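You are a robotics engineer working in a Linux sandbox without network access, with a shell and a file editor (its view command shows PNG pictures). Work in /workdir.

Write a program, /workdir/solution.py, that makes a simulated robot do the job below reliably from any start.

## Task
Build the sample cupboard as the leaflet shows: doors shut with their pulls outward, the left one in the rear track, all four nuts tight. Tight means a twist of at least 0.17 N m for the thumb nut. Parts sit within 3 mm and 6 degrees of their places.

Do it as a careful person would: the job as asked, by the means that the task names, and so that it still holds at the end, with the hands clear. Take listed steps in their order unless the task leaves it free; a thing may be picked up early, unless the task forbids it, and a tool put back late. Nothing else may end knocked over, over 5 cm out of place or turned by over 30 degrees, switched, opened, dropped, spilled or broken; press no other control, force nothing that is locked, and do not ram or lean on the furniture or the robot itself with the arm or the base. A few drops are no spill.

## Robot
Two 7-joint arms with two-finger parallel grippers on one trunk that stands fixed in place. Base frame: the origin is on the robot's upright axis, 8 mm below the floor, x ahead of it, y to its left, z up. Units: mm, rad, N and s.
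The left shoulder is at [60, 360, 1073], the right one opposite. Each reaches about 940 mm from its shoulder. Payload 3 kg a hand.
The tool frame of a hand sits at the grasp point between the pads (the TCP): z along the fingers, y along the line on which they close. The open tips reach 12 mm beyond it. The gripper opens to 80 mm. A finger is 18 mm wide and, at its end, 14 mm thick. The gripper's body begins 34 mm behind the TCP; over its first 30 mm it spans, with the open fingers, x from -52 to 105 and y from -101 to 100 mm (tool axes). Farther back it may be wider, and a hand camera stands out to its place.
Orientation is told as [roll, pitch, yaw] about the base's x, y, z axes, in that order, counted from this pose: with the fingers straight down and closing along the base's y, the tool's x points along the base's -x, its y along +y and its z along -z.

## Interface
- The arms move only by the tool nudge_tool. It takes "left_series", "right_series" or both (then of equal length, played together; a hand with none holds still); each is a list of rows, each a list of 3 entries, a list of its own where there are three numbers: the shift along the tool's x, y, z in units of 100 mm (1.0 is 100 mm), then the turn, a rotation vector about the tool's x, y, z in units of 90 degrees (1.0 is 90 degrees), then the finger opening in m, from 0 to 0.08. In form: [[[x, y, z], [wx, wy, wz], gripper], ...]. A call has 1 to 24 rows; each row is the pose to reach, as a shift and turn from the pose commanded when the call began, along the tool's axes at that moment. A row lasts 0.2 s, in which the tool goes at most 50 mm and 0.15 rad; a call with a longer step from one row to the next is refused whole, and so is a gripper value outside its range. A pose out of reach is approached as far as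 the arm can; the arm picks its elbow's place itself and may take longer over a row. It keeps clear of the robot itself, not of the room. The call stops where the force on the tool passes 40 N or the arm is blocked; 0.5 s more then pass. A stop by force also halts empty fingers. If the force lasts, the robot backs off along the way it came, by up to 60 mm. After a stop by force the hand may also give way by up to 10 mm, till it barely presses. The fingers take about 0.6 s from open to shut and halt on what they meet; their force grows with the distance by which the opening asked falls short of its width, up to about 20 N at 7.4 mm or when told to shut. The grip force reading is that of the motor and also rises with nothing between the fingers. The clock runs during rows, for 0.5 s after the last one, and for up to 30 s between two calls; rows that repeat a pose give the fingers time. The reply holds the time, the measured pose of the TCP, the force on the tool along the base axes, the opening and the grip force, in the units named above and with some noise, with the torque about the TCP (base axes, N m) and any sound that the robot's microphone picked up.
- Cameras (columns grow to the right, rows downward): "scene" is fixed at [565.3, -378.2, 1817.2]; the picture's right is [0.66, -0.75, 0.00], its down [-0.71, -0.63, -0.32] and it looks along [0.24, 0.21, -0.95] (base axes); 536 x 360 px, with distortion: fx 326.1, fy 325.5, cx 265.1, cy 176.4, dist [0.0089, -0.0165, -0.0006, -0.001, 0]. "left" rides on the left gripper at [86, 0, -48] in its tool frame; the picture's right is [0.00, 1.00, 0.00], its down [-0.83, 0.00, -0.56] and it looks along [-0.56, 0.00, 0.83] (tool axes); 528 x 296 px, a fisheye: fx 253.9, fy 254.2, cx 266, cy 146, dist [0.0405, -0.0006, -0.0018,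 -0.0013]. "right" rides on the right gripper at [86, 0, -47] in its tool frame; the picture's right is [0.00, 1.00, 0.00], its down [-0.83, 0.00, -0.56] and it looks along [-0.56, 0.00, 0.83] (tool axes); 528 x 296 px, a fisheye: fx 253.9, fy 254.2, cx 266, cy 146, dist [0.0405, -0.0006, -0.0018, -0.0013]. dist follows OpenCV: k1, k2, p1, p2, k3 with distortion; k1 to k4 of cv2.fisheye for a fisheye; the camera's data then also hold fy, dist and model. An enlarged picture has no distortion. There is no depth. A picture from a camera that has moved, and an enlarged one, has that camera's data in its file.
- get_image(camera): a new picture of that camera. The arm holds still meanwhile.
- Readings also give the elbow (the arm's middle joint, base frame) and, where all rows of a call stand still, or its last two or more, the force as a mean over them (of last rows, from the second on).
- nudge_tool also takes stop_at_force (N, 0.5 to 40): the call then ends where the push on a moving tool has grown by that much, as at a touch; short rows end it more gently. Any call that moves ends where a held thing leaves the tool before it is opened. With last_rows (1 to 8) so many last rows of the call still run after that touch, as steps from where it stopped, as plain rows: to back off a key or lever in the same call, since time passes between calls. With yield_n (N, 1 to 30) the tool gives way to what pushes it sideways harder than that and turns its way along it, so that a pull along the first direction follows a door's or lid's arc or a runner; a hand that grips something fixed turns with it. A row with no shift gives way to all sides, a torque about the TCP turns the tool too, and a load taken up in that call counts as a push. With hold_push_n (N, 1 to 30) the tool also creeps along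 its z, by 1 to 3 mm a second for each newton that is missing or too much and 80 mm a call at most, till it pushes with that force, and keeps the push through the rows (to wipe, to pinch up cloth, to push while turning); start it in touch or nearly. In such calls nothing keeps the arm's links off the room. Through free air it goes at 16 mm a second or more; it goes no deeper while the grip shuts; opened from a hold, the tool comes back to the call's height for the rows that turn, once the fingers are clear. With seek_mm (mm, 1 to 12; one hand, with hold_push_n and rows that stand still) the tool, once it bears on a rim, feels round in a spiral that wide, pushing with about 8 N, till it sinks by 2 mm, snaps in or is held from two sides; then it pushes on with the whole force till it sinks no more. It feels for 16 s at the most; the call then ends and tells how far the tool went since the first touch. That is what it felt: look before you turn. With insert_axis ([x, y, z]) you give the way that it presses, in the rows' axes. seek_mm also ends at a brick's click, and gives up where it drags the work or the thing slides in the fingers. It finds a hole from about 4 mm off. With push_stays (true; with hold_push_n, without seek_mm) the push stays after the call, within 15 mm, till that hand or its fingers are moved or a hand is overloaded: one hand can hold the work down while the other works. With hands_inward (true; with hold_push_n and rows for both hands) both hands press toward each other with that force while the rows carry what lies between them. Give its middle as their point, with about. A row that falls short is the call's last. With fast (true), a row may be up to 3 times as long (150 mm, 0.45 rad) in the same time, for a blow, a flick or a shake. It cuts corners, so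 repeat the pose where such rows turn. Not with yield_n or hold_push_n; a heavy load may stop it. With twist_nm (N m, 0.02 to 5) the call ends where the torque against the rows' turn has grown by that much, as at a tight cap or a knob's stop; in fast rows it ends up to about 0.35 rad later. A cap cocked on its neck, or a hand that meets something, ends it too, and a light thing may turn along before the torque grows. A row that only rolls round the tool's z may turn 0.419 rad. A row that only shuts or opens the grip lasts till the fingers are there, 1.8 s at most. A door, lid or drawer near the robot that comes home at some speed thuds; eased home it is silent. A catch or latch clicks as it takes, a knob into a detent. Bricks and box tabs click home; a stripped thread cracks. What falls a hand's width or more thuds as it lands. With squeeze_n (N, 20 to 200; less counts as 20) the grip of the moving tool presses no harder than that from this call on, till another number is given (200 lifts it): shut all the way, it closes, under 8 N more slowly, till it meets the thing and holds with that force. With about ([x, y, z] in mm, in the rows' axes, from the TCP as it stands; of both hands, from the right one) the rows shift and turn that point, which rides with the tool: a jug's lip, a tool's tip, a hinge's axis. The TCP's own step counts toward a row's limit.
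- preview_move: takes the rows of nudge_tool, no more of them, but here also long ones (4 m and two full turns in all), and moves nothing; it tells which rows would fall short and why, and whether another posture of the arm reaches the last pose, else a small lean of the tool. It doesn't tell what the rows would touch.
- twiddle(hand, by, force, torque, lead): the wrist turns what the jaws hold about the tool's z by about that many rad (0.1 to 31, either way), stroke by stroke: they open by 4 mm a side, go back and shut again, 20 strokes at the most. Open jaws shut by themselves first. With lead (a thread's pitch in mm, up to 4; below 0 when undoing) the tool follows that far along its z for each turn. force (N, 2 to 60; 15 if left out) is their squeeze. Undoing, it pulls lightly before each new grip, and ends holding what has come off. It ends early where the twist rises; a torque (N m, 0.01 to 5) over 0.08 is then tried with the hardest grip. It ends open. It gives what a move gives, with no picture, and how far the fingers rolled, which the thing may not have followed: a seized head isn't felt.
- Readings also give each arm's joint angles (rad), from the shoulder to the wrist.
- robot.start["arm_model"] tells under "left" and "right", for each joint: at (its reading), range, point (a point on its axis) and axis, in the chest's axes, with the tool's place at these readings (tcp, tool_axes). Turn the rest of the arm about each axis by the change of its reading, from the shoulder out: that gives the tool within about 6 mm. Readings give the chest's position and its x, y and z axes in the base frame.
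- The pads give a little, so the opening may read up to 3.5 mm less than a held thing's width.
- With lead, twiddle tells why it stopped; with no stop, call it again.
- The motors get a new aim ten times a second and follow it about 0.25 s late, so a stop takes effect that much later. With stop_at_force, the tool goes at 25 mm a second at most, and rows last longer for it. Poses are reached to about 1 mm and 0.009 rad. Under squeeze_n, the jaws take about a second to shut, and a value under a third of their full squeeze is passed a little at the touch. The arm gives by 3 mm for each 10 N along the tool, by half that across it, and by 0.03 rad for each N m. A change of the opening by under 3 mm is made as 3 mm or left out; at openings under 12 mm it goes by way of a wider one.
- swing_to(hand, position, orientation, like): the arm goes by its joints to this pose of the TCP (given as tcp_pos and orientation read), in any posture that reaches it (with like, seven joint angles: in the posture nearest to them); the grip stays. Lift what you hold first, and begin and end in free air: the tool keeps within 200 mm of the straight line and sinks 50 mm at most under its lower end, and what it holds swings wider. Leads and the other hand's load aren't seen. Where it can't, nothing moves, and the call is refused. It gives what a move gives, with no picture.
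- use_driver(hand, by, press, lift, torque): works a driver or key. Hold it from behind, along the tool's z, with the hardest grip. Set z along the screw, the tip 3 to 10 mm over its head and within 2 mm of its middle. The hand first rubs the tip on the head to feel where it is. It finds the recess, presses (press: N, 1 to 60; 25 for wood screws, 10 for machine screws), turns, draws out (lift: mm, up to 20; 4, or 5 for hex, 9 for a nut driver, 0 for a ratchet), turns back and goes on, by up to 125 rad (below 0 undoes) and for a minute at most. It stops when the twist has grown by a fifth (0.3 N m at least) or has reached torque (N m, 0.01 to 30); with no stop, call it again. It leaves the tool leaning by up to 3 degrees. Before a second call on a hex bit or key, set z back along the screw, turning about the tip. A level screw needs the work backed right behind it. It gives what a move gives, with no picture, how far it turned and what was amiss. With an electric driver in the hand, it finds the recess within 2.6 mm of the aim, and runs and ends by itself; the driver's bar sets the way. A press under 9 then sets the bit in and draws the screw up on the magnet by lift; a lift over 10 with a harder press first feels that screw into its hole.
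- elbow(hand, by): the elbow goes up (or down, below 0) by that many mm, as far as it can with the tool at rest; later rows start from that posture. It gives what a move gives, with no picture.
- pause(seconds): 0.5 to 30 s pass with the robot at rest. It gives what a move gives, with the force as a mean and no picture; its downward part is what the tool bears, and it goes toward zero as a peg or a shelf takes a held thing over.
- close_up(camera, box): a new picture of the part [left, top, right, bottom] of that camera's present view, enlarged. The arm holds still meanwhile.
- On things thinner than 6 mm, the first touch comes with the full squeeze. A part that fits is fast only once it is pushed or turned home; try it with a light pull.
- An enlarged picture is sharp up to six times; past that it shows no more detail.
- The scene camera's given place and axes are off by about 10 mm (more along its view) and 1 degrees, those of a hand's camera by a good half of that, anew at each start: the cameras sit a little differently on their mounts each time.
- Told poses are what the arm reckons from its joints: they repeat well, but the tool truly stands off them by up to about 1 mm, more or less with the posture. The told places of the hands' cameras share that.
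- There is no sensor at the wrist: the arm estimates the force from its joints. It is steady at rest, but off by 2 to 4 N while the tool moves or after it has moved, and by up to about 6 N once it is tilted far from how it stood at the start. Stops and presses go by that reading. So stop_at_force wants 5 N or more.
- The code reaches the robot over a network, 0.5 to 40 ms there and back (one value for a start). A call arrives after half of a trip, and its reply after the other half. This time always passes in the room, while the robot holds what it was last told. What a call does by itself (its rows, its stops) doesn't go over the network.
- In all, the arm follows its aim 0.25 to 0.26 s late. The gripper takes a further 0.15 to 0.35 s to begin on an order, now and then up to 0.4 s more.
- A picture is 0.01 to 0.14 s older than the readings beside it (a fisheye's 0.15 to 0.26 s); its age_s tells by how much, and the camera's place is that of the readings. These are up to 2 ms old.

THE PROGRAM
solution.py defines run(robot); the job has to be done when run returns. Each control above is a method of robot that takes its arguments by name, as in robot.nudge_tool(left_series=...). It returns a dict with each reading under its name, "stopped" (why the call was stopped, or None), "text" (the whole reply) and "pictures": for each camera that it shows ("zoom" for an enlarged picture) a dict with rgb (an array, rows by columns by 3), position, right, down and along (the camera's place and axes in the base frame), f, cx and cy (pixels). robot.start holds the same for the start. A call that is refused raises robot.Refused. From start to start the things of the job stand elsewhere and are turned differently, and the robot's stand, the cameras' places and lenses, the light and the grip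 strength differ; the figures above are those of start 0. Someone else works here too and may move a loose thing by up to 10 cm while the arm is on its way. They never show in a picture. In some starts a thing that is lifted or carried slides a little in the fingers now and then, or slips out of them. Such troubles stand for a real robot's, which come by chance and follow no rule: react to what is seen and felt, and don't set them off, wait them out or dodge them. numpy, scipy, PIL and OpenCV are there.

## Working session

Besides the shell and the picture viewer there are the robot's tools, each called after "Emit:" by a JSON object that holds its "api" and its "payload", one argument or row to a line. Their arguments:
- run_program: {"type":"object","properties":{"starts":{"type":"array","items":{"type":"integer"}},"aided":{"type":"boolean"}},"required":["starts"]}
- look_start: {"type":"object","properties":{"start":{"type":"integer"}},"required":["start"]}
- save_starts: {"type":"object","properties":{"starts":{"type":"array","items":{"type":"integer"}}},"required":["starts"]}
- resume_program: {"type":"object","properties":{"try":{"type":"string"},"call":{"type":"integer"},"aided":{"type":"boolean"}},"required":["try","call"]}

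Start 0 reads:
clock: 0.0
left_tcp_pos: [681.6, 139.9, 1046.0]
left_orientation: [0.0, 0.0, 0.0]
left_contact_force: [0.0, 0.0, 0.0]
left_moment: [0.0, 0.0, 0.0]
left_finger_gap: 80.2
left_grip_force: 0.0
left_joint angles: [0.309, 0.361, 0.037, 1.644, -0.016, 1.138, 0.349]
left_elbow: [239.0, 300.0, 1340.0]
right_tcp_pos: [499.4, -221.9, 1051.9]
right_orientation: [0.0, 0.0, 0.0]
right_contact_force: [0.0, 0.0, 0.0]
right_moment: [0.0, 0.0, 0.0]
right_finger_gap: 80.2
right_grip_force: 0.0
right_joint angles: [0.176, -0.239, 0.124, 2.388, 0.035, 0.993, 0.276]
right_elbow: [62.9, -349.2, 1399.2]
chest position: [-0.2, -0.0, 1073.0]
chest axes: [[1.0, 0.0002, 0.0], [-0.0002, 1.0, 0.0], [0.0, 0.0, 1.0]]
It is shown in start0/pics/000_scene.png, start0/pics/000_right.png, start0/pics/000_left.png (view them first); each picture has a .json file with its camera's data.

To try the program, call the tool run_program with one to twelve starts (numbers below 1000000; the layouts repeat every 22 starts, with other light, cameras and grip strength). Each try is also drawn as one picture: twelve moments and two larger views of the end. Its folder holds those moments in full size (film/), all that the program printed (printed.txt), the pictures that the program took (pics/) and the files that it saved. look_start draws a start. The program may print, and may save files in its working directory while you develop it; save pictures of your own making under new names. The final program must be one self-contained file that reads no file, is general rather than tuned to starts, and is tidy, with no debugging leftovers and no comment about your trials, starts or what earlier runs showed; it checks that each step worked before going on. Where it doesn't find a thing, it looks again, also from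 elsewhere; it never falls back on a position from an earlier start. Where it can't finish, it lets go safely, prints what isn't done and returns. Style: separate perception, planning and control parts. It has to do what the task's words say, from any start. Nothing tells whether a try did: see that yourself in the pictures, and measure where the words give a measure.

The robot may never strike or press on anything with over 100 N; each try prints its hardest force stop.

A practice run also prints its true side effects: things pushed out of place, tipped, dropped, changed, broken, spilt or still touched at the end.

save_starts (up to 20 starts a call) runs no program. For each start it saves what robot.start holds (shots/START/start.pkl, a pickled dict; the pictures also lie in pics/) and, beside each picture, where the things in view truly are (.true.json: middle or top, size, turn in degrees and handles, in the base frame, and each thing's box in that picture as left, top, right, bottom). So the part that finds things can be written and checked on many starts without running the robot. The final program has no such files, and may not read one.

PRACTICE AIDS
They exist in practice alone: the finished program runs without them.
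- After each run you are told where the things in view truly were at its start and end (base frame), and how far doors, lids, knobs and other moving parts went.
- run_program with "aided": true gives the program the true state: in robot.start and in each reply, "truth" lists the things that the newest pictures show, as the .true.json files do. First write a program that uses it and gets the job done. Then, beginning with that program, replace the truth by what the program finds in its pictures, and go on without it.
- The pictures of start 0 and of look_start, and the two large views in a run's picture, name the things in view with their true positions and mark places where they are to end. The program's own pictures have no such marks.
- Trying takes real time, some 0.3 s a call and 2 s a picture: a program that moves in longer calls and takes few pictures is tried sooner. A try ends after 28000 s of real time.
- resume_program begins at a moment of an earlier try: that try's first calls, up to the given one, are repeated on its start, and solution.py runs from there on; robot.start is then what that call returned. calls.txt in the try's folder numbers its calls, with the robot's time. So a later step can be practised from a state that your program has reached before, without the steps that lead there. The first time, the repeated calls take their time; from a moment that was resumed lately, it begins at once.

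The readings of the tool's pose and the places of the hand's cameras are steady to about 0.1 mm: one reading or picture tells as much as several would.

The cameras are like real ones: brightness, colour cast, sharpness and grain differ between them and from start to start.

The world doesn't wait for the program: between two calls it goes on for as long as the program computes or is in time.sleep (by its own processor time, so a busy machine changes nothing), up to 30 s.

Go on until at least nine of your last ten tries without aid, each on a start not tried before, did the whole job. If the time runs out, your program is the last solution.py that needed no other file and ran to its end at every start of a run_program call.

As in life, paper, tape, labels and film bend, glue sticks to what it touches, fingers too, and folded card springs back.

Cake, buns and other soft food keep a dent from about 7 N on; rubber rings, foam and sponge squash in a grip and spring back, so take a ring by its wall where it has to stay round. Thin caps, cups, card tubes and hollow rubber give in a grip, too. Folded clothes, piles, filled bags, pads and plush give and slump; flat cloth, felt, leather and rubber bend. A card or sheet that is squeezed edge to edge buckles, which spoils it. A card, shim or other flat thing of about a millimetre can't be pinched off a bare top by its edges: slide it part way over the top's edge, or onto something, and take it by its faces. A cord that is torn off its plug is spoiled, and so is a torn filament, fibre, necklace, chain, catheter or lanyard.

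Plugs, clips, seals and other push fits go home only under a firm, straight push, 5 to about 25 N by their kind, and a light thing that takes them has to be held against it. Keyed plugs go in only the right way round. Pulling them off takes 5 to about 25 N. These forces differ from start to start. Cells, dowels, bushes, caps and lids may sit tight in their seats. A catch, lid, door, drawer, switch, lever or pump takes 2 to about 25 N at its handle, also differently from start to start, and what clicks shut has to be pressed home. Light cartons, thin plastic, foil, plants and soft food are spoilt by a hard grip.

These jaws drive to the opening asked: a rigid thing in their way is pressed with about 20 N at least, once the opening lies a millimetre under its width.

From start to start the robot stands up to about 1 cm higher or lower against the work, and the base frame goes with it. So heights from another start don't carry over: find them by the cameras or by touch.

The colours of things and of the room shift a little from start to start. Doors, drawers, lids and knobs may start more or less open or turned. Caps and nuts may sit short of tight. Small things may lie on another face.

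```bash
cd /workdir; ls -laR . | head -50; cat start0/pics/*.json; nproc; free -g; python3 -V
```

```text
.:
total 16
drwxr-xr-x  4 agent agent 4096 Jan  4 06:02 .
drwxr-xr-x 22 root  root  4096 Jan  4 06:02 ..
drwxr-xr-x  2 agent agent 4096 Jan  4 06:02 pics
drwxr-xr-x  3 agent agent 4096 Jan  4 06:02 start0

./pics:
total 8
drwxr-xr-x 2 agent agent 4096 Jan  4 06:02 .
drwxr-xr-x 4 agent agent 4096 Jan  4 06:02 ..

./start0:
total 12
drwxr-xr-x 3 agent agent 4096 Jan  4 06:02 .
drwxr-xr-x 4 agent agent 4096 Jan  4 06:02 ..
drwxr-xr-x 2 agent agent 4096 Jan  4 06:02 pics

./start0/pics:
total 816
drwxr-xr-x 2 agent agent   4096 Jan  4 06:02 .
drwxr-xr-x 3 agent agent   4096 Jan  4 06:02 ..
-rw-r--r-- 1 agent agent    259 Jan  1  1970 000_left.json
-rw-r--r-- 1 agent agent 253723 Jan  1  1970 000_left.png
-rw-r--r-- 1 agent agent    271 Jan  1  1970 000_right.json
-rw-r--r-- 1 agent agent 229682 Jan  1  1970 000_right.png
-rw-r--r-- 1 agent agent    275 Jan  1  1970 000_scene.json
-rw-r--r-- 1 agent agent 324685 Jan  1  1970 000_scene.png
{"position": [596.1, 139.2, 1092.8], "right": [0.0, 1.0, 0.0], "down": [0.8268, -0.0, 0.5625], "along": [0.5625, 0.0, -0.8268], "f": 253.9, "cx": 266.0, "cy": 146.0, "fy": 254.2, "dist": [0.0405, -0.0006, -0.0018, -0.0013], "model": "fisheye", "age_s": 0.218}{"position": [413.2, -222.1, 1099.5], "right": [-0.0007, 1.0, -0.0003], "down": [0.8265, 0.0008, 0.563], "along": [0.563, 0.0001, -0.8265], "f": 253.9, "cx": 266.0, "cy": 146.0, "fy": 254.2, "dist": [0.0405, -0.0006, -0.0018, -0.0013], "model": "fisheye", "age_s": 0.199}{"position": [565.3, -378.2, 1817.2], "right": [0.663, -0.7486, 0.0], "down": [-0.7095, -0.6284, -0.3189], "along": [0.2388, 0.2114, -0.9478], "f": 326.1, "cx": 265.1, "cy": 176.4, "fy": 325.5, "dist": [0.0089, -0.0165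, -0.0006, -0.001, 0], "model": "radial", "age_s": 0.032}2
               total        used        free      shared  buff/cache   available
Mem:               3           0           3           0           0           3
Swap:              0           0           0
Python 3.13.15
```

View /workdir/start0/pics/000_scene.png

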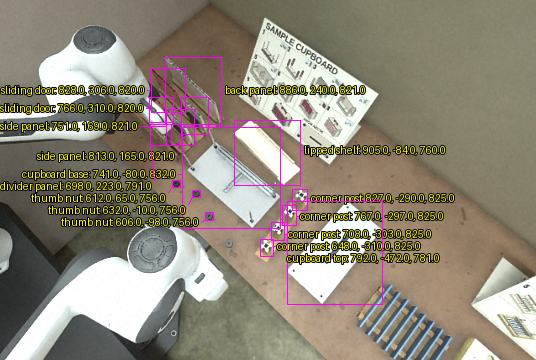

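View /workdir/start0/pics/000_right.png

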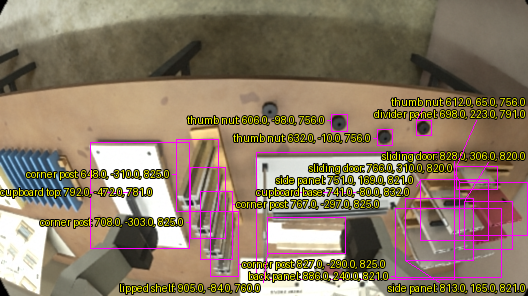

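View /workdir/start0/pics/000_left.png

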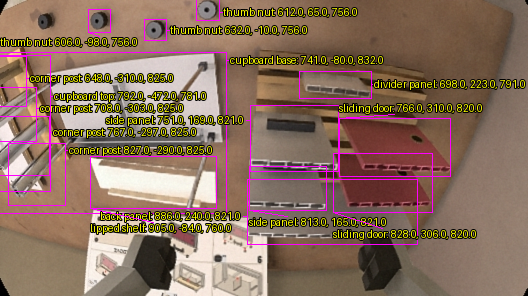

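Emit:
{"api": "save_starts", "payload": {
  "starts": [0,1,2,3,4,5,6,7,8,9,10,11,12,13,14,15,16,17,18,19]
}}

```text
shots/0: start.pkl, pics/000_scene.true.json, pics/000_right.true.json, pics/000_left.true.json
shots/1: start.pkl, pics/000_scene.true.json, pics/000_right.true.json, pics/000_left.true.json
shots/2: start.pkl, pics/000_scene.true.json, pics/000_right.true.json, pics/000_left.true.json
shots/3: start.pkl, pics/000_scene.true.json, pics/000_right.true.json, pics/000_left.true.json
shots/4: start.pkl, pics/000_scene.true.json, pics/000_right.true.json, pics/000_left.true.json
shots/5: start.pkl, pics/000_scene.true.json, pics/000_right.true.json, pics/000_left.true.json
shots/6: start.pkl, pics/000_scene.true.json, pics/000_right.true.json, pics/000_left.true.json
shots/7: start.pkl, pics/000_scene.true.json, pics/000_right.true.json, pics/000_left.true.json
shots/8: start.pkl, pics/000_scene.true.json, pics/000_right.true.json, pics/000_left.true.json
shots/9: start.pkl, pics/000_scene.true.json, pics/000_right.true.json, pics/000_left.true.json
shots/10: start.pkl, pics/000_scene.true.json, pics/000_right.true.json, pics/000_left.true.json
shots/11: start.pkl, pics/000_scene.true.json, pics/000_right.true.json, pics/000_left.true.json
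shots/12: start.pkl, pics/000_scene.true.json, pics/000_right.true.json, pics/000_left.true.json
shots/13: start.pkl, pics/000_scene.true.json, pics/000_right.true.json, pics/000_left.true.json
shots/14: start.pkl, pics/000_scene.true.json, pics/000_right.true.json, pics/000_left.true.json
shots/15: start.pkl, pics/000_scene.true.json, pics/000_right.true.json, pics/000_left.true.json
shots/16: start.pkl, pics/000_scene.true.json, pics/000_right.true.json, pics/000_left.true.json
shots/17: start.pkl, pics/000_scene.true.json, pics/000_right.true.json, pics/000_left.true.json
shots/18: start.pkl, pics/000_scene.true.json, pics/000_right.true.json, pics/000_left.true.json
shots/19: start.pkl, pics/000_scene.true.json, pics/000_right.true.json, pics/000_left.true.json
```

```bash
cd /workdir; ls -R shots | head -40; cat shots/0/pics/*scene*.true.json; pip list 2>/dev/null
```

```text
shots:
0
1
10
11
12
13
14
15
16
17
18
19
2
3
4
5
6
7
8
9

shots/0:
pics
start.pkl

shots/0/pics:
000_left.json
000_left.png
000_left.true.json
000_right.json
000_right.png
000_right.true.json
000_scene.json
000_scene.png
000_scene.true.json

shots/1:
pics
start.pkl
{"time_s": 0.0, "things": [{"name": "cupboard base", "centre": [741.0, -80.0, 832.0], "size": [300.0, 140.0, 169.0], "yaw": 90.0, "tilt": 0, "foot_top_z": [748.0, 917.0], "box": [182, 127, 280, 228]}, {"name": "corner post", "centre": [648.0, -310.0, 825.0], "size": [26.0, 26.0, 130.0], "yaw": -84.0, "tilt": 0, "foot_top_z": [760.0, 890.0], "box": [260, 239, 273, 256]}, {"name": "corner post", "centre": [708.0, -303.0, 825.0], "size": [26.0, 26.0, 130.0], "yaw": -84.0, "tilt": 0, "foot_top_z": [760.0, 890.0], "box": [271, 222, 284, 240]}, {"name": "corner post", "centre": [767.0, -297.0, 825.0], "size": [26.0, 26.0, 130.0], "yaw":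 -84.0, "tilt": 0, "foot_top_z": [760.0, 890.0], "box": [282, 205, 296, 225]}, {"name": "corner post", "centre": [827.0, -290.0, 825.0], "size": [26.0, 26.0, 130.0], "yaw": -84.0, "tilt": 0, "foot_top_z": [760.0, 890.0], "box": [292, 189, 307, 210]}, {"name": "back panel", "centre": [886.0, 240.0, 821.0], "size": [252.0, 8.0, 129.0], "yaw": -94.0, "tilt": 0, "foot_top_z": [757.0, 886.0], "box": [165, 57, 221, 124]}, {"name": "side panel", "centre": [751.0, 169.0, 821.0], "size": [92.0, 20.0, 129.0], "yaw": -94.0, "tilt": 0, "foot_top_z": [757.0, 886.0], "box": [166, 109, 194, 145]}, {"name": "sliding door", "centre": [766.0, 310.0, 820.0], "size": [128.0, 8.0, 126.0], "yaw": -94.0, "tilt": 0, "foot_top_z": [757.0, 883.0], "box": [149, 97, 173, 122]}, {"name": "side panel", "centre": [813.0, 165.0, 821.0], "size": [92.0, 20.0, 129.0], "yaw": -94.0, "tilt": 0, "foot_top_z": [757.0, 886.0], "box": [181, 97, 208, 134]}, {"name": "sliding door", "centre": [828.0, 306.0, 820.0], "size": [128.0, 8.0, 126.0], "yaw": -94.0, "tilt": 0, "foot_top_z": [757.0, 883.0], "box": [151, 68, 185, 112]}, {"name": "divider panel", "centre": [698.0, 223.0, 791.0], "size": [78.0, 8.0, 68.0], "yaw": -94.0, "tilt": 0, "foot_top_z": [757.0, 825.0], "box": [150, 124, 171, 145]}, {"name": "lipped shelf", "centre": [905.0, -84.0, 760.0], "size": [258.0, 80.0, 24.0], "yaw": -96.0, "tilt": 0, "foot_top_z": [748.0, 772.0], "box": [234, 120, 300, 185]}, {"name": "cupboard top", "centre": [792.0, -472.0, 781.0], "size": [300.0, 140.0, 54.0], "yaw": 179.0, "tilt": 0, "foot_top_z": [754.0, 808.0], "box": [287, 201, 382, 304]}, {"name": "thumb nut", "centre": [612.0, 65.0, 756.0], "size": [25.0, 25.0, 16.0], "yaw": 121.0, "tilt": 0, "foot_top_z": [748.0, 764.0], "box": [172, 180, 180, 187]}, {"name": "thumb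 nut", "centre": [632.0, -10.0, 756.0], "size": [25.0, 25.0, 16.0], "yaw": -81.0, "tilt": 0, "foot_top_z": [748.0, 764.0], "box": [192, 190, 200, 197]}, {"name": "thumb nut", "centre": [606.0, -98.0, 756.0], "size": [25.0, 25.0, 16.0], "yaw": -122.0, "tilt": 0, "foot_top_z": [748.0, 764.0], "box": [205, 212, 213, 220]}]}
```

```bash
cd /workdir; python3 -c "
import pickle
d=pickle.load(open('shots/0/start.pkl','rb'))
for k,v in d.items():
    if k=='pictures':
        for c,p in v.items(): print(c,{a:(b.shape if a=='rgb' else b) for a,b in p.items()})
    else: print(k,':',v)
"; python3 -c "
import numpy,scipy,cv2,PIL;print(numpy.__version__,scipy.__version__,cv2.__version__,PIL.__version__)"; python3 -c "import matplotlib"; python3 -c "import numba"; python3 -c "import torch"; python3 -c "import sklearn"; which gcc g++ cc
```

```text
stopped : None
text : clock: 0.0
left_tcp_pos: [681.6, 139.9, 1046.0]
left_orientation: [0.0, 0.0, 0.0]
left_contact_force: [0.0, 0.0, 0.0]
left_moment: [0.0, 0.0, 0.0]
left_finger_gap: 80.2
left_grip_force: 0.0
left_joint angles: [0.309, 0.361, 0.037, 1.644, -0.016, 1.138, 0.349]
left_elbow: [239.0, 300.0, 1340.0]
right_tcp_pos: [499.4, -221.9, 1051.9]
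right_orientation: [0.0, 0.0, 0.0]
right_contact_force: [0.0, 0.0, 0.0]
right_moment: [0.0, 0.0, 0.0]
right_finger_gap: 80.2
right_grip_force: 0.0
right_joint angles: [0.176, -0.239, 0.124, 2.388, 0.035, 0.993, 0.276]
right_elbow: [62.9, -349.2, 1399.2]
chest position: [-0.2, -0.0, 1073.0]
chest axes: [[1.0, 0.0002, 0.0], [-0.0002, 1.0, 0.0], [0.0, 0.0, 1.0]]
clock : 0.0
left_tcp_pos : [681.6, 139.9, 1046.0]
left_orientation : [0.0, 0.0, 0.0]
left_contact_force : [0.0, 0.0, 0.0]
left_moment : [0.0, 0.0, 0.0]
left_finger_gap : 80.2
left_grip_force : 0.0
left_joint angles : [0.309, 0.361, 0.037, 1.644, -0.016, 1.138, 0.349]
left_elbow : [239.0, 300.0, 1340.0]
right_tcp_pos : [499.4, -221.9, 1051.9]
right_orientation : [0.0, 0.0, 0.0]
right_contact_force : [0.0, 0.0, 0.0]
right_moment : [0.0, 0.0, 0.0]
right_finger_gap : 80.2
right_grip_force : 0.0
right_joint angles : [0.176, -0.239, 0.124, 2.388, 0.035, 0.993, 0.276]
right_elbow : [62.9, -349.2, 1399.2]
chest position : [-0.2, -0.0, 1073.0]
chest axes : [[1.0, 0.0002, 0.0], [-0.0002, 1.0, 0.0], [0.0, 0.0, 1.0]]
scene {'position': array([ 565.3, -378.2, 1817.2]), 'right': array([ 0.663 , -0.7486,  0.    ]), 'down': array([-0.7095, -0.6284, -0.3189]), 'along': array([ 0.2388,  0.2114, -0.9478]), 'f': 326.1, 'cx': 265.1, 'cy': 176.4, 'fy': 325.5, 'dist': array([ 0.0089, -0.0165, -0.0006, -0.001 ,  0.    ]), 'model': 'radial', 'age_s': 0.032, 'rgb': (360, 536, 3)}
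right {'position': array([ 413.2, -222.1, 1099.5]), 'right': array([-7.e-04,  1.e+00, -3.e-04]), 'down': array([8.265e-01, 8.000e-04, 5.630e-01]), 'along': array([ 5.630e-01,  1.000e-04, -8.265e-01]), 'f': 253.9, 'cx': 266.0, 'cy': 146.0, 'fy': 254.2, 'dist': array([ 0.0405, -0.0006, -0.0018, -0.0013]), 'model': 'fisheye', 'age_s': 0.199, 'rgb': (296, 528, 3)}
left {'position': array([ 596.1,  139.2, 1092.8]), 'right': array([0., 1., 0.]), 'down': array([ 0.8268, -0.    ,  0.5625]), 'along': array([ 0.5625,  0.    , -0.8268]), 'f': 253.9, 'cx': 266.0, 'cy': 146.0, 'fy': 254.2, 'dist': array([ 0.0405, -0.0006, -0.0018, -0.0013]), 'model': 'fisheye', 'age_s': 0.218, 'rgb': (296, 528, 3)}
arm_model : {'left': {'at': [0.30857, 0.36076, 0.03735, 1.64358, -0.01501, 1.13813, 0.34924], 'range': [[-2.86234, 2.86234], [-1.72788, 1.72788], [-2.86234, 2.86234], [0.10472, 3.03687], [-2.86234, 2.86234], [-0.57596, 3.12414], [-3.64774, 2.07694]], 'point': [[60.0, 360.0, 0.0], [60.0, 360.0, 0.0], [166.3, 326.1, 295.7], [238.8, 299.7, 266.6], [599.2, 169.6, 180.2], [599.2, 169.6, 180.2], [681.8, 139.5, 73.1]], 'axis': [[0.0, 0.0, -1.0], [0.3038, 0.9527, 0.0], [-0.3363, 0.1072, -0.9356], [0.3369, 0.9414, -0.0132], [-0.8526, 0.311, 0.4199], [0.3429, 0.9394, 0.0004], [0.0005, -0.0006, 1.0]], 'slides': [False, False, False, False, False, False, False], 'tcp': [681.7, 139.5, -26.9], 'tool_axes': [[-1.0, 0.0008, 0.0005], [0.0008, 1.0, 0.0006], [-0.0005, 0.0006, -1.0]]}, 'right': {'at': [0.17558, -0.23981, 0.12374, 2.38674, 0.03526, 0.99257, 0.27646], 'range': [[-2.86234, 2.86234], [-1.72788, 1.72788], [-2.86234, 2.86234], [0.10472, 3.03687], [-2.86234, 2.86234], [-0.57596, 3.12414], [-3.64774, 2.07694]], 'point': [[60.0, -360.0, 0.0], [60.0, -360.0, 0.0], [-13.9, -373.1, 307.0], [62.6, -349.2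, 326.4], [414.6, -246.3, 185.8], [414.6, -246.3, 185.8], [499.3, -222.2, 78.8]], 'axis': [[0.0, 0.0, 1.0], [-0.1747, 0.9846, 0.0], [-0.2339, -0.0415, 0.9714], [-0.2914, 0.9562, -0.0293], [0.8059, 0.2288, -0.5461], [-0.273, 0.962, 0.0002], [0.0004, 0.0003, -1.0]], 'slides': [False, False, False, False, False, False, False], 'tcp': [499.3, -222.2, -21.2], 'tool_axes': [[-1.0, -0.0001, -0.0004], [-0.0001, 1.0, 0.0003], [0.0004, 0.0003, -1.0]]}}
2.3.5 1.16.1 4.12.0 12.3.0Traceback (most recent call last):
  File "<string>", line 1, in <module>
    import matplotlib
ModuleNotFoundError: No module named 'matplotlib'
Traceback (most recent call last):
  File "<string>", line 1, in <module>
    import numba
ModuleNotFoundError: No module named 'numba'
Traceback (most recent call last):
  File "<string>", line 1, in <module>
    import torch
ModuleNotFoundError: No module named 'torch'
Traceback (most recent call last):
  File "<string>", line 1, in <module>
    import sklearn
ModuleNotFoundError: No module named 'sklearn'
which: no gcc in (/usr/local/sbin:/usr/local/bin:/usr/sbin:/usr/bin:/sbin:/bin)
which: no g++ in (/usr/local/sbin:/usr/local/bin:/usr/sbin:/usr/bin:/sbin:/bin)
which: no cc in (/usr/local/sbin:/usr/local/bin:/usr/sbin:/usr/bin:/sbin:/bin)
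```

```bash
cd /workdir; python3 -c "
import json,glob
for s in range(20):
    print('start',s)
    seen=[]
    for c in ['scene','left','right']:
        d=json.load(open(f'shots/{s}/pics/000_{c}.true.json'))
        for t in d['things']:
            k=(t['name'],tuple(t['centre']))
            if k in seen: continue
            seen.append(k)
            if s<4: print('  ',c,t['name'],t['centre'],t['size'],t['yaw'],t['tilt'],t['foot_top_z'], {a:b for a,b in t.items() if a not in ('name','centre','size','yaw','tilt','foot_top_z','box')})
    print(len(seen))
"
python3 -c "
import cv2,numpy as np
ims=[cv2.imread(f'/workdir/shots/{s}/pics/000_scene.png') for s in range(20)]
rows=[np.hstack(ims[i:i+3]) for i in range(0,9,3)]
cv2.imwrite('/tmp/a.png',np.vstack(rows))
rows=[np.hstack(ims[i:i+3]) for i in range(9,18,3)]
cv2.imwrite('/tmp/b.png',np.vstack(rows))
"
```

```text
start 0
   scene cupboard base [741.0, -80.0, 832.0] [300.0, 140.0, 169.0] 90.0 0 [748.0, 917.0] {}
   scene corner post [648.0, -310.0, 825.0] [26.0, 26.0, 130.0] -84.0 0 [760.0, 890.0] {}
   scene corner post [708.0, -303.0, 825.0] [26.0, 26.0, 130.0] -84.0 0 [760.0, 890.0] {}
   scene corner post [767.0, -297.0, 825.0] [26.0, 26.0, 130.0] -84.0 0 [760.0, 890.0] {}
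   scene corner post [827.0, -290.0, 825.0] [26.0, 26.0, 130.0] -84.0 0 [760.0, 890.0] {}
   scene back panel [886.0, 240.0, 821.0] [252.0, 8.0, 129.0] -94.0 0 [757.0, 886.0] {}
   scene side panel [751.0, 169.0, 821.0] [92.0, 20.0, 129.0] -94.0 0 [757.0, 886.0] {}
   scene sliding door [766.0, 310.0, 820.0] [128.0, 8.0, 126.0] -94.0 0 [757.0, 883.0] {}
   scene side panel [813.0, 165.0, 821.0] [92.0, 20.0, 129.0] -94.0 0 [757.0, 886.0] {}
   scene sliding door [828.0, 306.0, 820.0] [128.0, 8.0, 126.0] -94.0 0 [757.0, 883.0] {}
   scene divider panel [698.0, 223.0, 791.0] [78.0, 8.0, 68.0] -94.0 0 [757.0, 825.0] {}
   scene lipped shelf [905.0, -84.0, 760.0] [258.0, 80.0, 24.0] -96.0 0 [748.0, 772.0] {}
   scene cupboard top [792.0, -472.0, 781.0] [300.0, 140.0, 54.0] 179.0 0 [754.0, 808.0] {}
   scene thumb nut [612.0, 65.0, 756.0] [25.0, 25.0, 16.0] 121.0 0 [748.0, 764.0] {}
   scene thumb nut [632.0, -10.0, 756.0] [25.0, 25.0, 16.0] -81.0 0 [748.0, 764.0] {}
   scene thumb nut [606.0, -98.0, 756.0] [25.0, 25.0, 16.0] -122.0 0 [748.0, 764.0] {}
16
start 1
   scene cupboard base [700.0, -54.0, 823.0] [300.0, 140.0, 169.0] -91.0 0 [738.0, 907.0] {}
   scene corner post [563.0, -280.0, 815.0] [26.0, 26.0, 130.0] -98.0 0 [750.0, 880.0] {}
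   scene corner post [623.0, -288.0, 815.0] [26.0, 26.0, 130.0] -98.0 0 [750.0, 880.0] {}
   scene corner post [682.0, -296.0, 815.0] [26.0, 26.0, 130.0] -98.0 0 [750.0, 880.0] {}
   scene corner post [742.0, -304.0, 815.0] [26.0, 26.0, 130.0] -98.0 0 [750.0, 880.0] {}
   scene back panel [815.0, 253.0, 812.0] [252.0, 8.0, 129.0] -94.0 0 [747.0, 876.0] {}
   scene side panel [679.0, 184.0, 812.0] [92.0, 20.0, 129.0] -94.0 0 [747.0, 876.0] {}
   scene sliding door [696.0, 325.0, 810.0] [128.0, 8.0, 126.0] -94.0 0 [747.0, 873.0] {}
   scene side panel [741.0, 179.0, 812.0] [92.0, 20.0, 129.0] -94.0 0 [747.0, 876.0] {}
   scene sliding door [758.0, 320.0, 810.0] [128.0, 8.0, 126.0] -94.0 0 [747.0, 873.0] {}
   scene divider panel [627.0, 238.0, 781.0] [78.0, 8.0, 68.0] -94.0 0 [747.0, 815.0] {}
   scene lipped shelf [843.0, -48.0, 750.0] [258.0, 80.0, 24.0] -95.0 0 [738.0, 762.0] {}
   scene cupboard top [675.0, -459.0, 771.0] [300.0, 140.0, 54.0] 157.0 0 [744.0, 798.0] {}
   scene thumb nut [569.0, 112.0, 746.0] [25.0, 25.0, 16.0] 36.0 0 [738.0, 754.0] {}
   scene thumb nut [575.0, -45.0, 746.0] [25.0, 25.0, 16.0] -94.0 0 [738.0, 754.0] {}
   scene thumb nut [541.0, -111.0, 746.0] [25.0, 25.0, 16.0] 177.0 0 [738.0, 754.0] {}
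16
start 2
   scene cupboard base [714.0, 8.0, 832.0] [300.0, 140.0, 169.0] -94.0 0 [747.0, 917.0] {}
   scene corner post [666.0, -248.0, 824.0] [26.0, 26.0, 130.0] -80.0 0 [759.0, 889.0] {}
   scene corner post [725.0, -237.0, 824.0] [26.0, 26.0, 130.0] -80.0 0 [759.0, 889.0] {}
   scene corner post [784.0, -227.0, 824.0] [26.0, 26.0, 130.0] -80.0 0 [759.0, 889.0] {}
   scene corner post [843.0, -216.0, 824.0] [26.0, 26.0, 130.0] -80.0 0 [759.0, 889.0] {}
   scene back panel [878.0, 344.0, 821.0] [252.0, 8.0, 129.0] -79.0 0 [756.0, 886.0] {}
   scene side panel [766.0, 241.0, 821.0] [92.0, 20.0, 129.0] -79.0 0 [756.0, 886.0] {}
   scene sliding door [745.0, 381.0, 819.0] [128.0, 8.0, 126.0] -79.0 0 [756.0, 882.0] {}
   scene side panel [827.0, 253.0, 821.0] [92.0, 20.0, 129.0] -79.0 0 [756.0, 886.0] {}
   scene sliding door [806.0, 393.0, 819.0] [128.0, 8.0, 126.0] -79.0 0 [756.0, 882.0] {}
   scene divider panel [702.0, 279.0, 790.0] [78.0, 8.0, 68.0] -79.0 0 [756.0, 825.0] {}
   scene lipped shelf [858.0, 9.0, 759.0] [258.0, 80.0, 24.0] -94.0 0 [747.0, 771.0] {}
   scene cupboard top [699.0, -389.0, 780.0] [300.0, 140.0, 54.0] -177.0 0 [753.0, 807.0] {}
   scene thumb nut [600.0, 205.0, 755.0] [25.0, 25.0, 16.0] 133.0 0 [747.0, 763.0] {}
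   scene thumb nut [590.0, 114.0, 755.0] [25.0, 25.0, 16.0] 12.0 0 [747.0, 763.0] {}
   scene thumb nut [568.0, -104.0, 755.0] [25.0, 25.0, 16.0] -163.0 0 [747.0, 763.0] {}
16
start 3
   scene cupboard base [697.0, 224.0, 815.0] [300.0, 140.0, 169.0] -74.0 0 [731.0, 900.0] {}
   scene corner post [659.0, 13.0, 808.0] [26.0, 26.0, 130.0] -76.0 0 [743.0, 873.0] {}
   scene corner post [717.0, 28.0, 808.0] [26.0, 26.0, 130.0] -76.0 0 [743.0, 873.0] {}
   scene corner post [775.0, 42.0, 808.0] [26.0, 26.0, 130.0] -76.0 0 [743.0, 873.0] {}
   scene corner post [834.0, 56.0, 808.0] [26.0, 26.0, 130.0] -76.0 0 [743.0, 873.0] {}
   scene back panel [705.0, 606.0, 805.0] [252.0, 8.0, 129.0] -82.0 0 [740.0, 869.0] {}
   scene side panel [586.0, 509.0, 805.0] [92.0, 20.0, 129.0] -82.0 0 [740.0, 869.0] {}
   scene sliding door [574.0, 651.0, 803.0] [128.0, 8.0, 126.0] -82.0 0 [740.0, 866.0] {}
   scene side panel [648.0, 517.0, 805.0] [92.0, 20.0, 129.0] -82.0 0 [740.0, 869.0] {}
   scene sliding door [635.0, 659.0, 803.0] [128.0, 8.0, 126.0] -82.0 0 [740.0, 866.0] {}
   scene divider panel [524.0, 551.0, 774.0] [78.0, 8.0, 68.0] -82.0 0 [740.0, 808.0] {}
   scene lipped shelf [844.0, 310.0, 743.0] [258.0, 80.0, 24.0] -73.0 0 [731.0, 755.0] {}
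   scene cupboard top [811.0, -122.0, 764.0] [300.0, 140.0, 54.0] 176.0 0 [737.0, 791.0] {}
   scene thumb nut [524.0, 369.0, 739.0] [25.0, 25.0, 16.0] 6.0 0 [731.0, 747.0] {}
   scene thumb nut [594.0, 408.0, 739.0] [25.0, 25.0, 16.0] -50.0 0 [731.0, 747.0] {}
   scene thumb nut [558.0, 255.0, 739.0] [25.0, 25.0, 16.0] 66.0 0 [731.0, 747.0] {}
16
start 4
16
start 5
16
start 6
16
start 7
16
start 8
16
start 9
16
start 10
16
start 11
16
start 12
16
start 13
16
start 14
16
start 15
16
start 16
16
start 17
16
start 18
16
start 19
16
```

View /tmp/a.png

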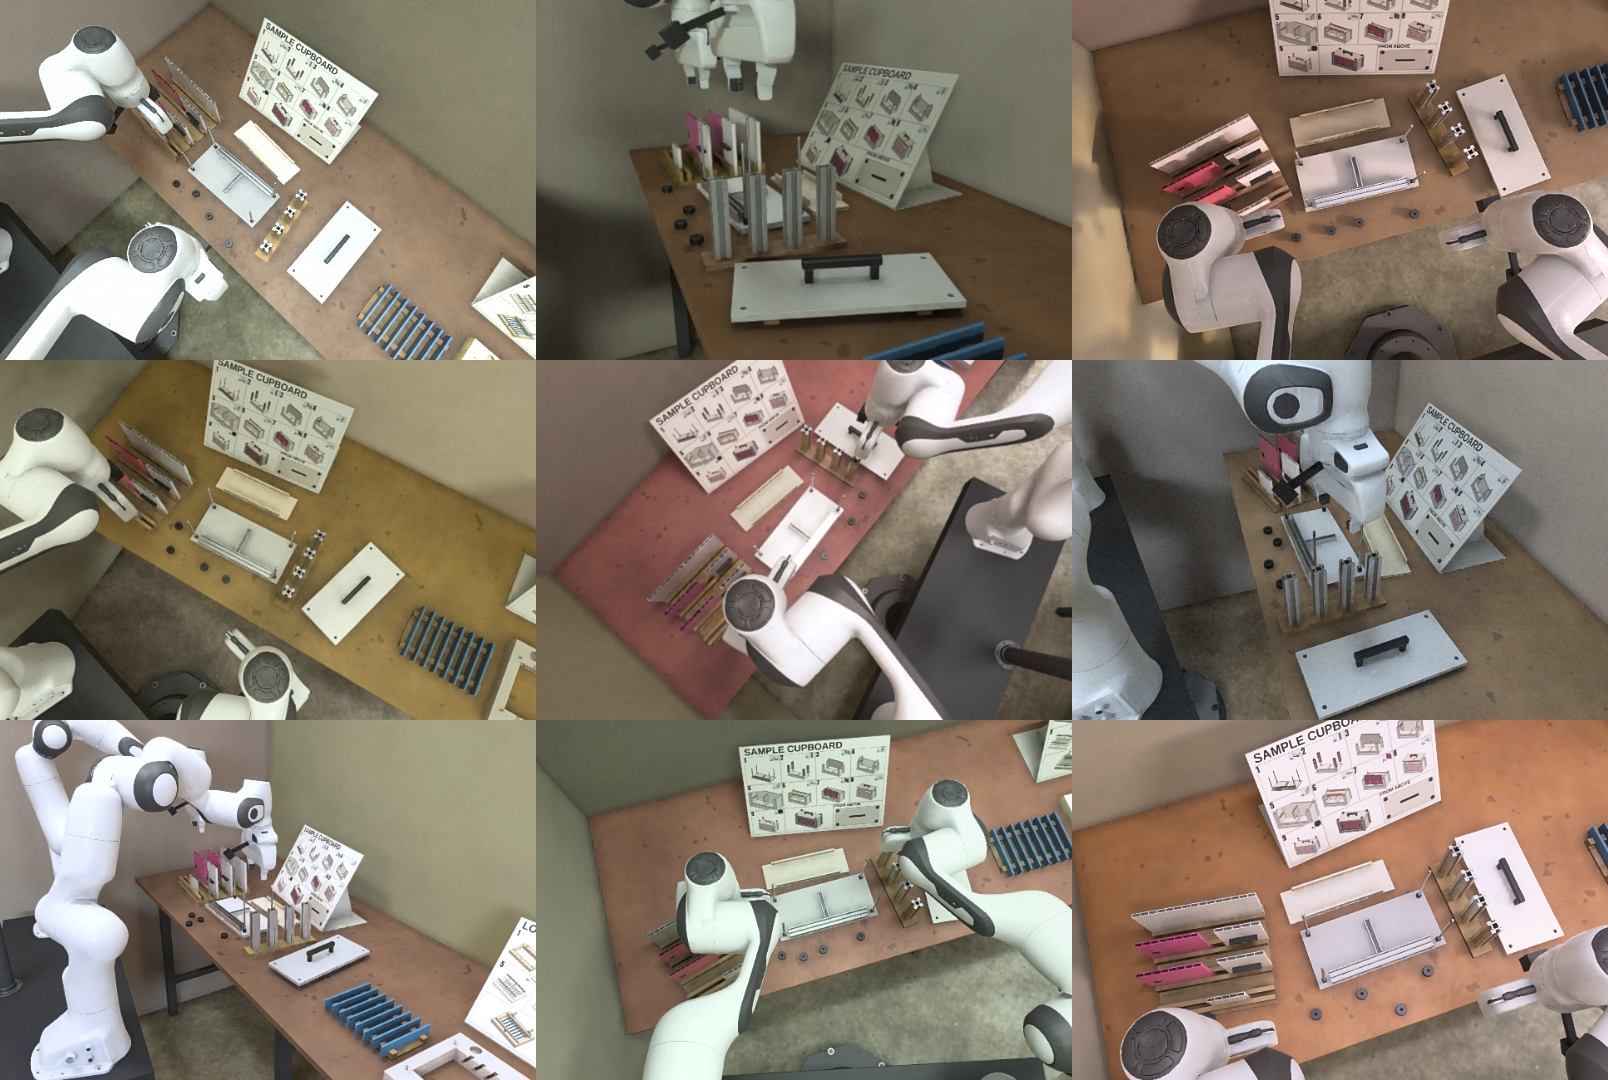

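View /tmp/b.png

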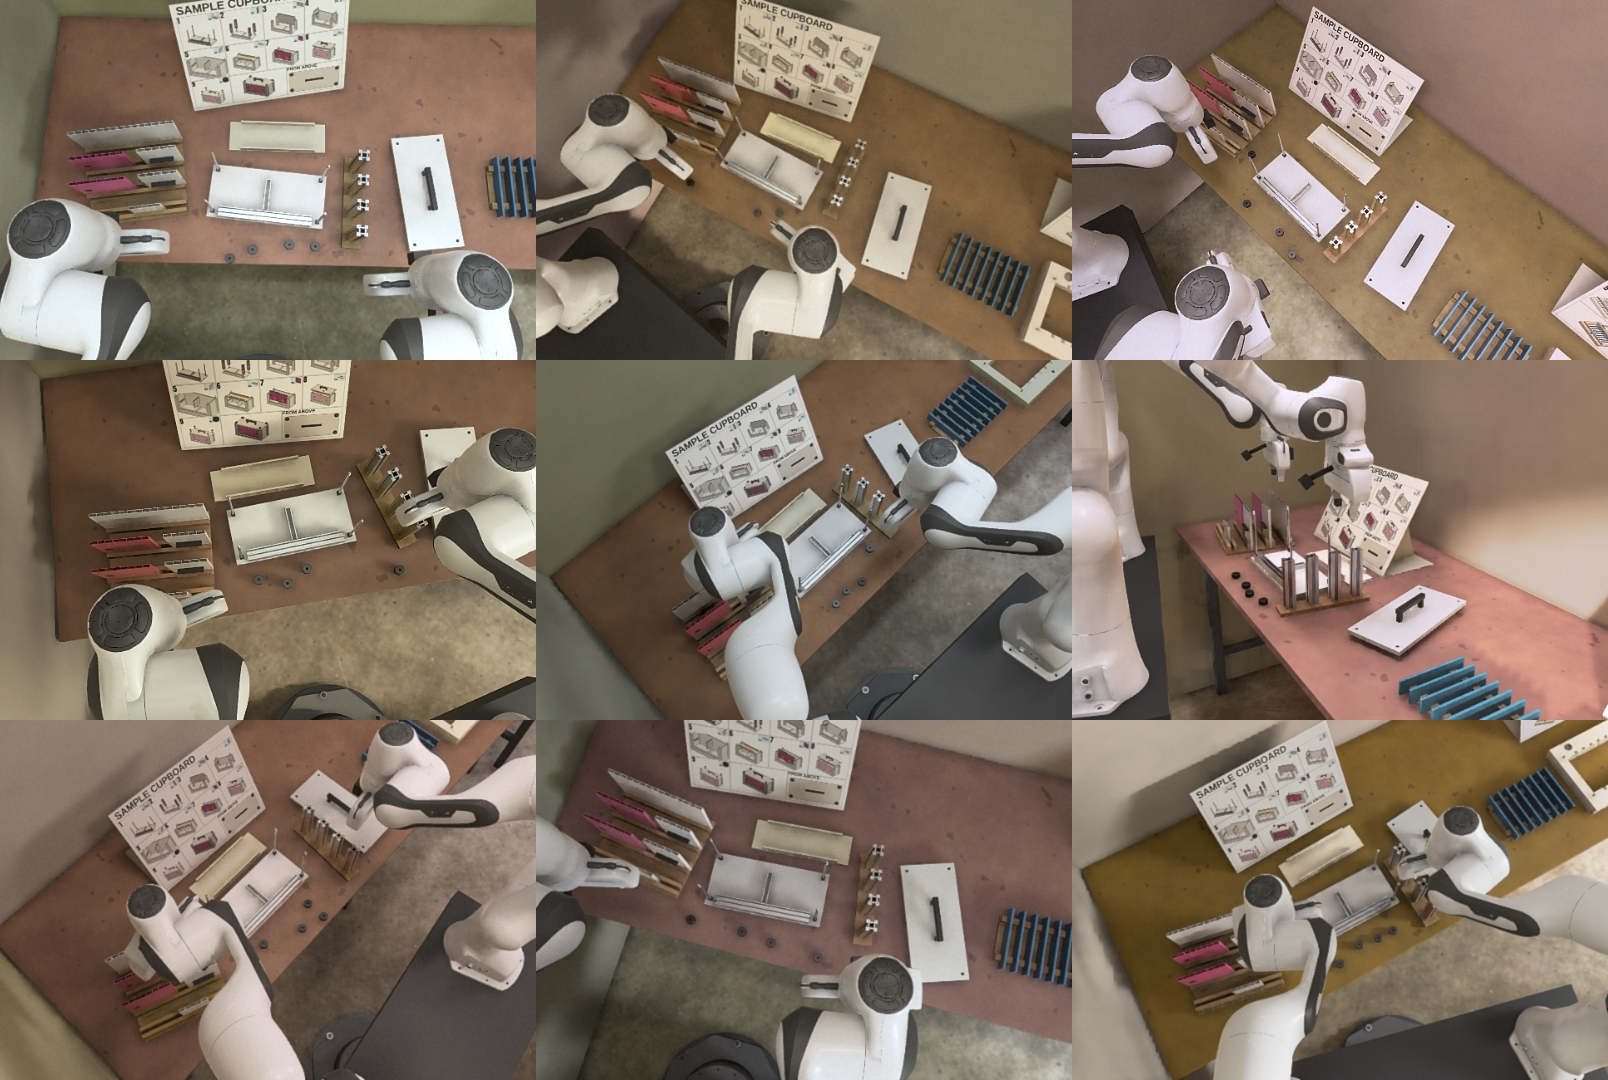

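Emit:
{"api": "save_starts", "payload": {
  "starts": [20,21,22,23,24,25,26,27,28,29,30,31,32,33,34,35,36,37,38,39]
}}

```text
shots/20: start.pkl, pics/000_scene.true.json, pics/000_right.true.json, pics/000_left.true.json
shots/21: start.pkl, pics/000_scene.true.json, pics/000_right.true.json, pics/000_left.true.json
shots/22: start.pkl, pics/000_scene.true.json, pics/000_right.true.json, pics/000_left.true.json
shots/23: start.pkl, pics/000_scene.true.json, pics/000_right.true.json, pics/000_left.true.json
shots/24: start.pkl, pics/000_scene.true.json, pics/000_right.true.json, pics/000_left.true.json
shots/25: start.pkl, pics/000_scene.true.json, pics/000_right.true.json, pics/000_left.true.json
shots/26: start.pkl, pics/000_scene.true.json, pics/000_right.true.json, pics/000_left.true.json
shots/27: start.pkl, pics/000_scene.true.json, pics/000_right.true.json, pics/000_left.true.json
shots/28: start.pkl, pics/000_scene.true.json, pics/000_right.true.json, pics/000_left.true.json
shots/29: start.pkl, pics/000_scene.true.json, pics/000_right.true.json, pics/000_left.true.json
shots/30: start.pkl, pics/000_scene.true.json, pics/000_right.true.json, pics/000_left.true.json
shots/31: start.pkl, pics/000_scene.true.json, pics/000_right.true.json, pics/000_left.true.json
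shots/32: start.pkl, pics/000_scene.true.json, pics/000_right.true.json, pics/000_left.true.json
shots/33: start.pkl, pics/000_scene.true.json, pics/000_right.true.json, pics/000_left.true.json
shots/34: start.pkl, pics/000_scene.true.json, pics/000_right.true.json, pics/000_left.true.json
shots/35: start.pkl, pics/000_scene.true.json, pics/000_right.true.json, pics/000_left.true.json
shots/36: start.pkl, pics/000_scene.true.json, pics/000_right.true.json, pics/000_left.true.json
shots/37: start.pkl, pics/000_scene.true.json, pics/000_right.true.json, pics/000_left.true.json
shots/38: start.pkl, pics/000_scene.true.json, pics/000_right.true.json, pics/000_left.true.json
shots/39: start.pkl, pics/000_scene.true.json, pics/000_right.true.json, pics/000_left.true.json
```

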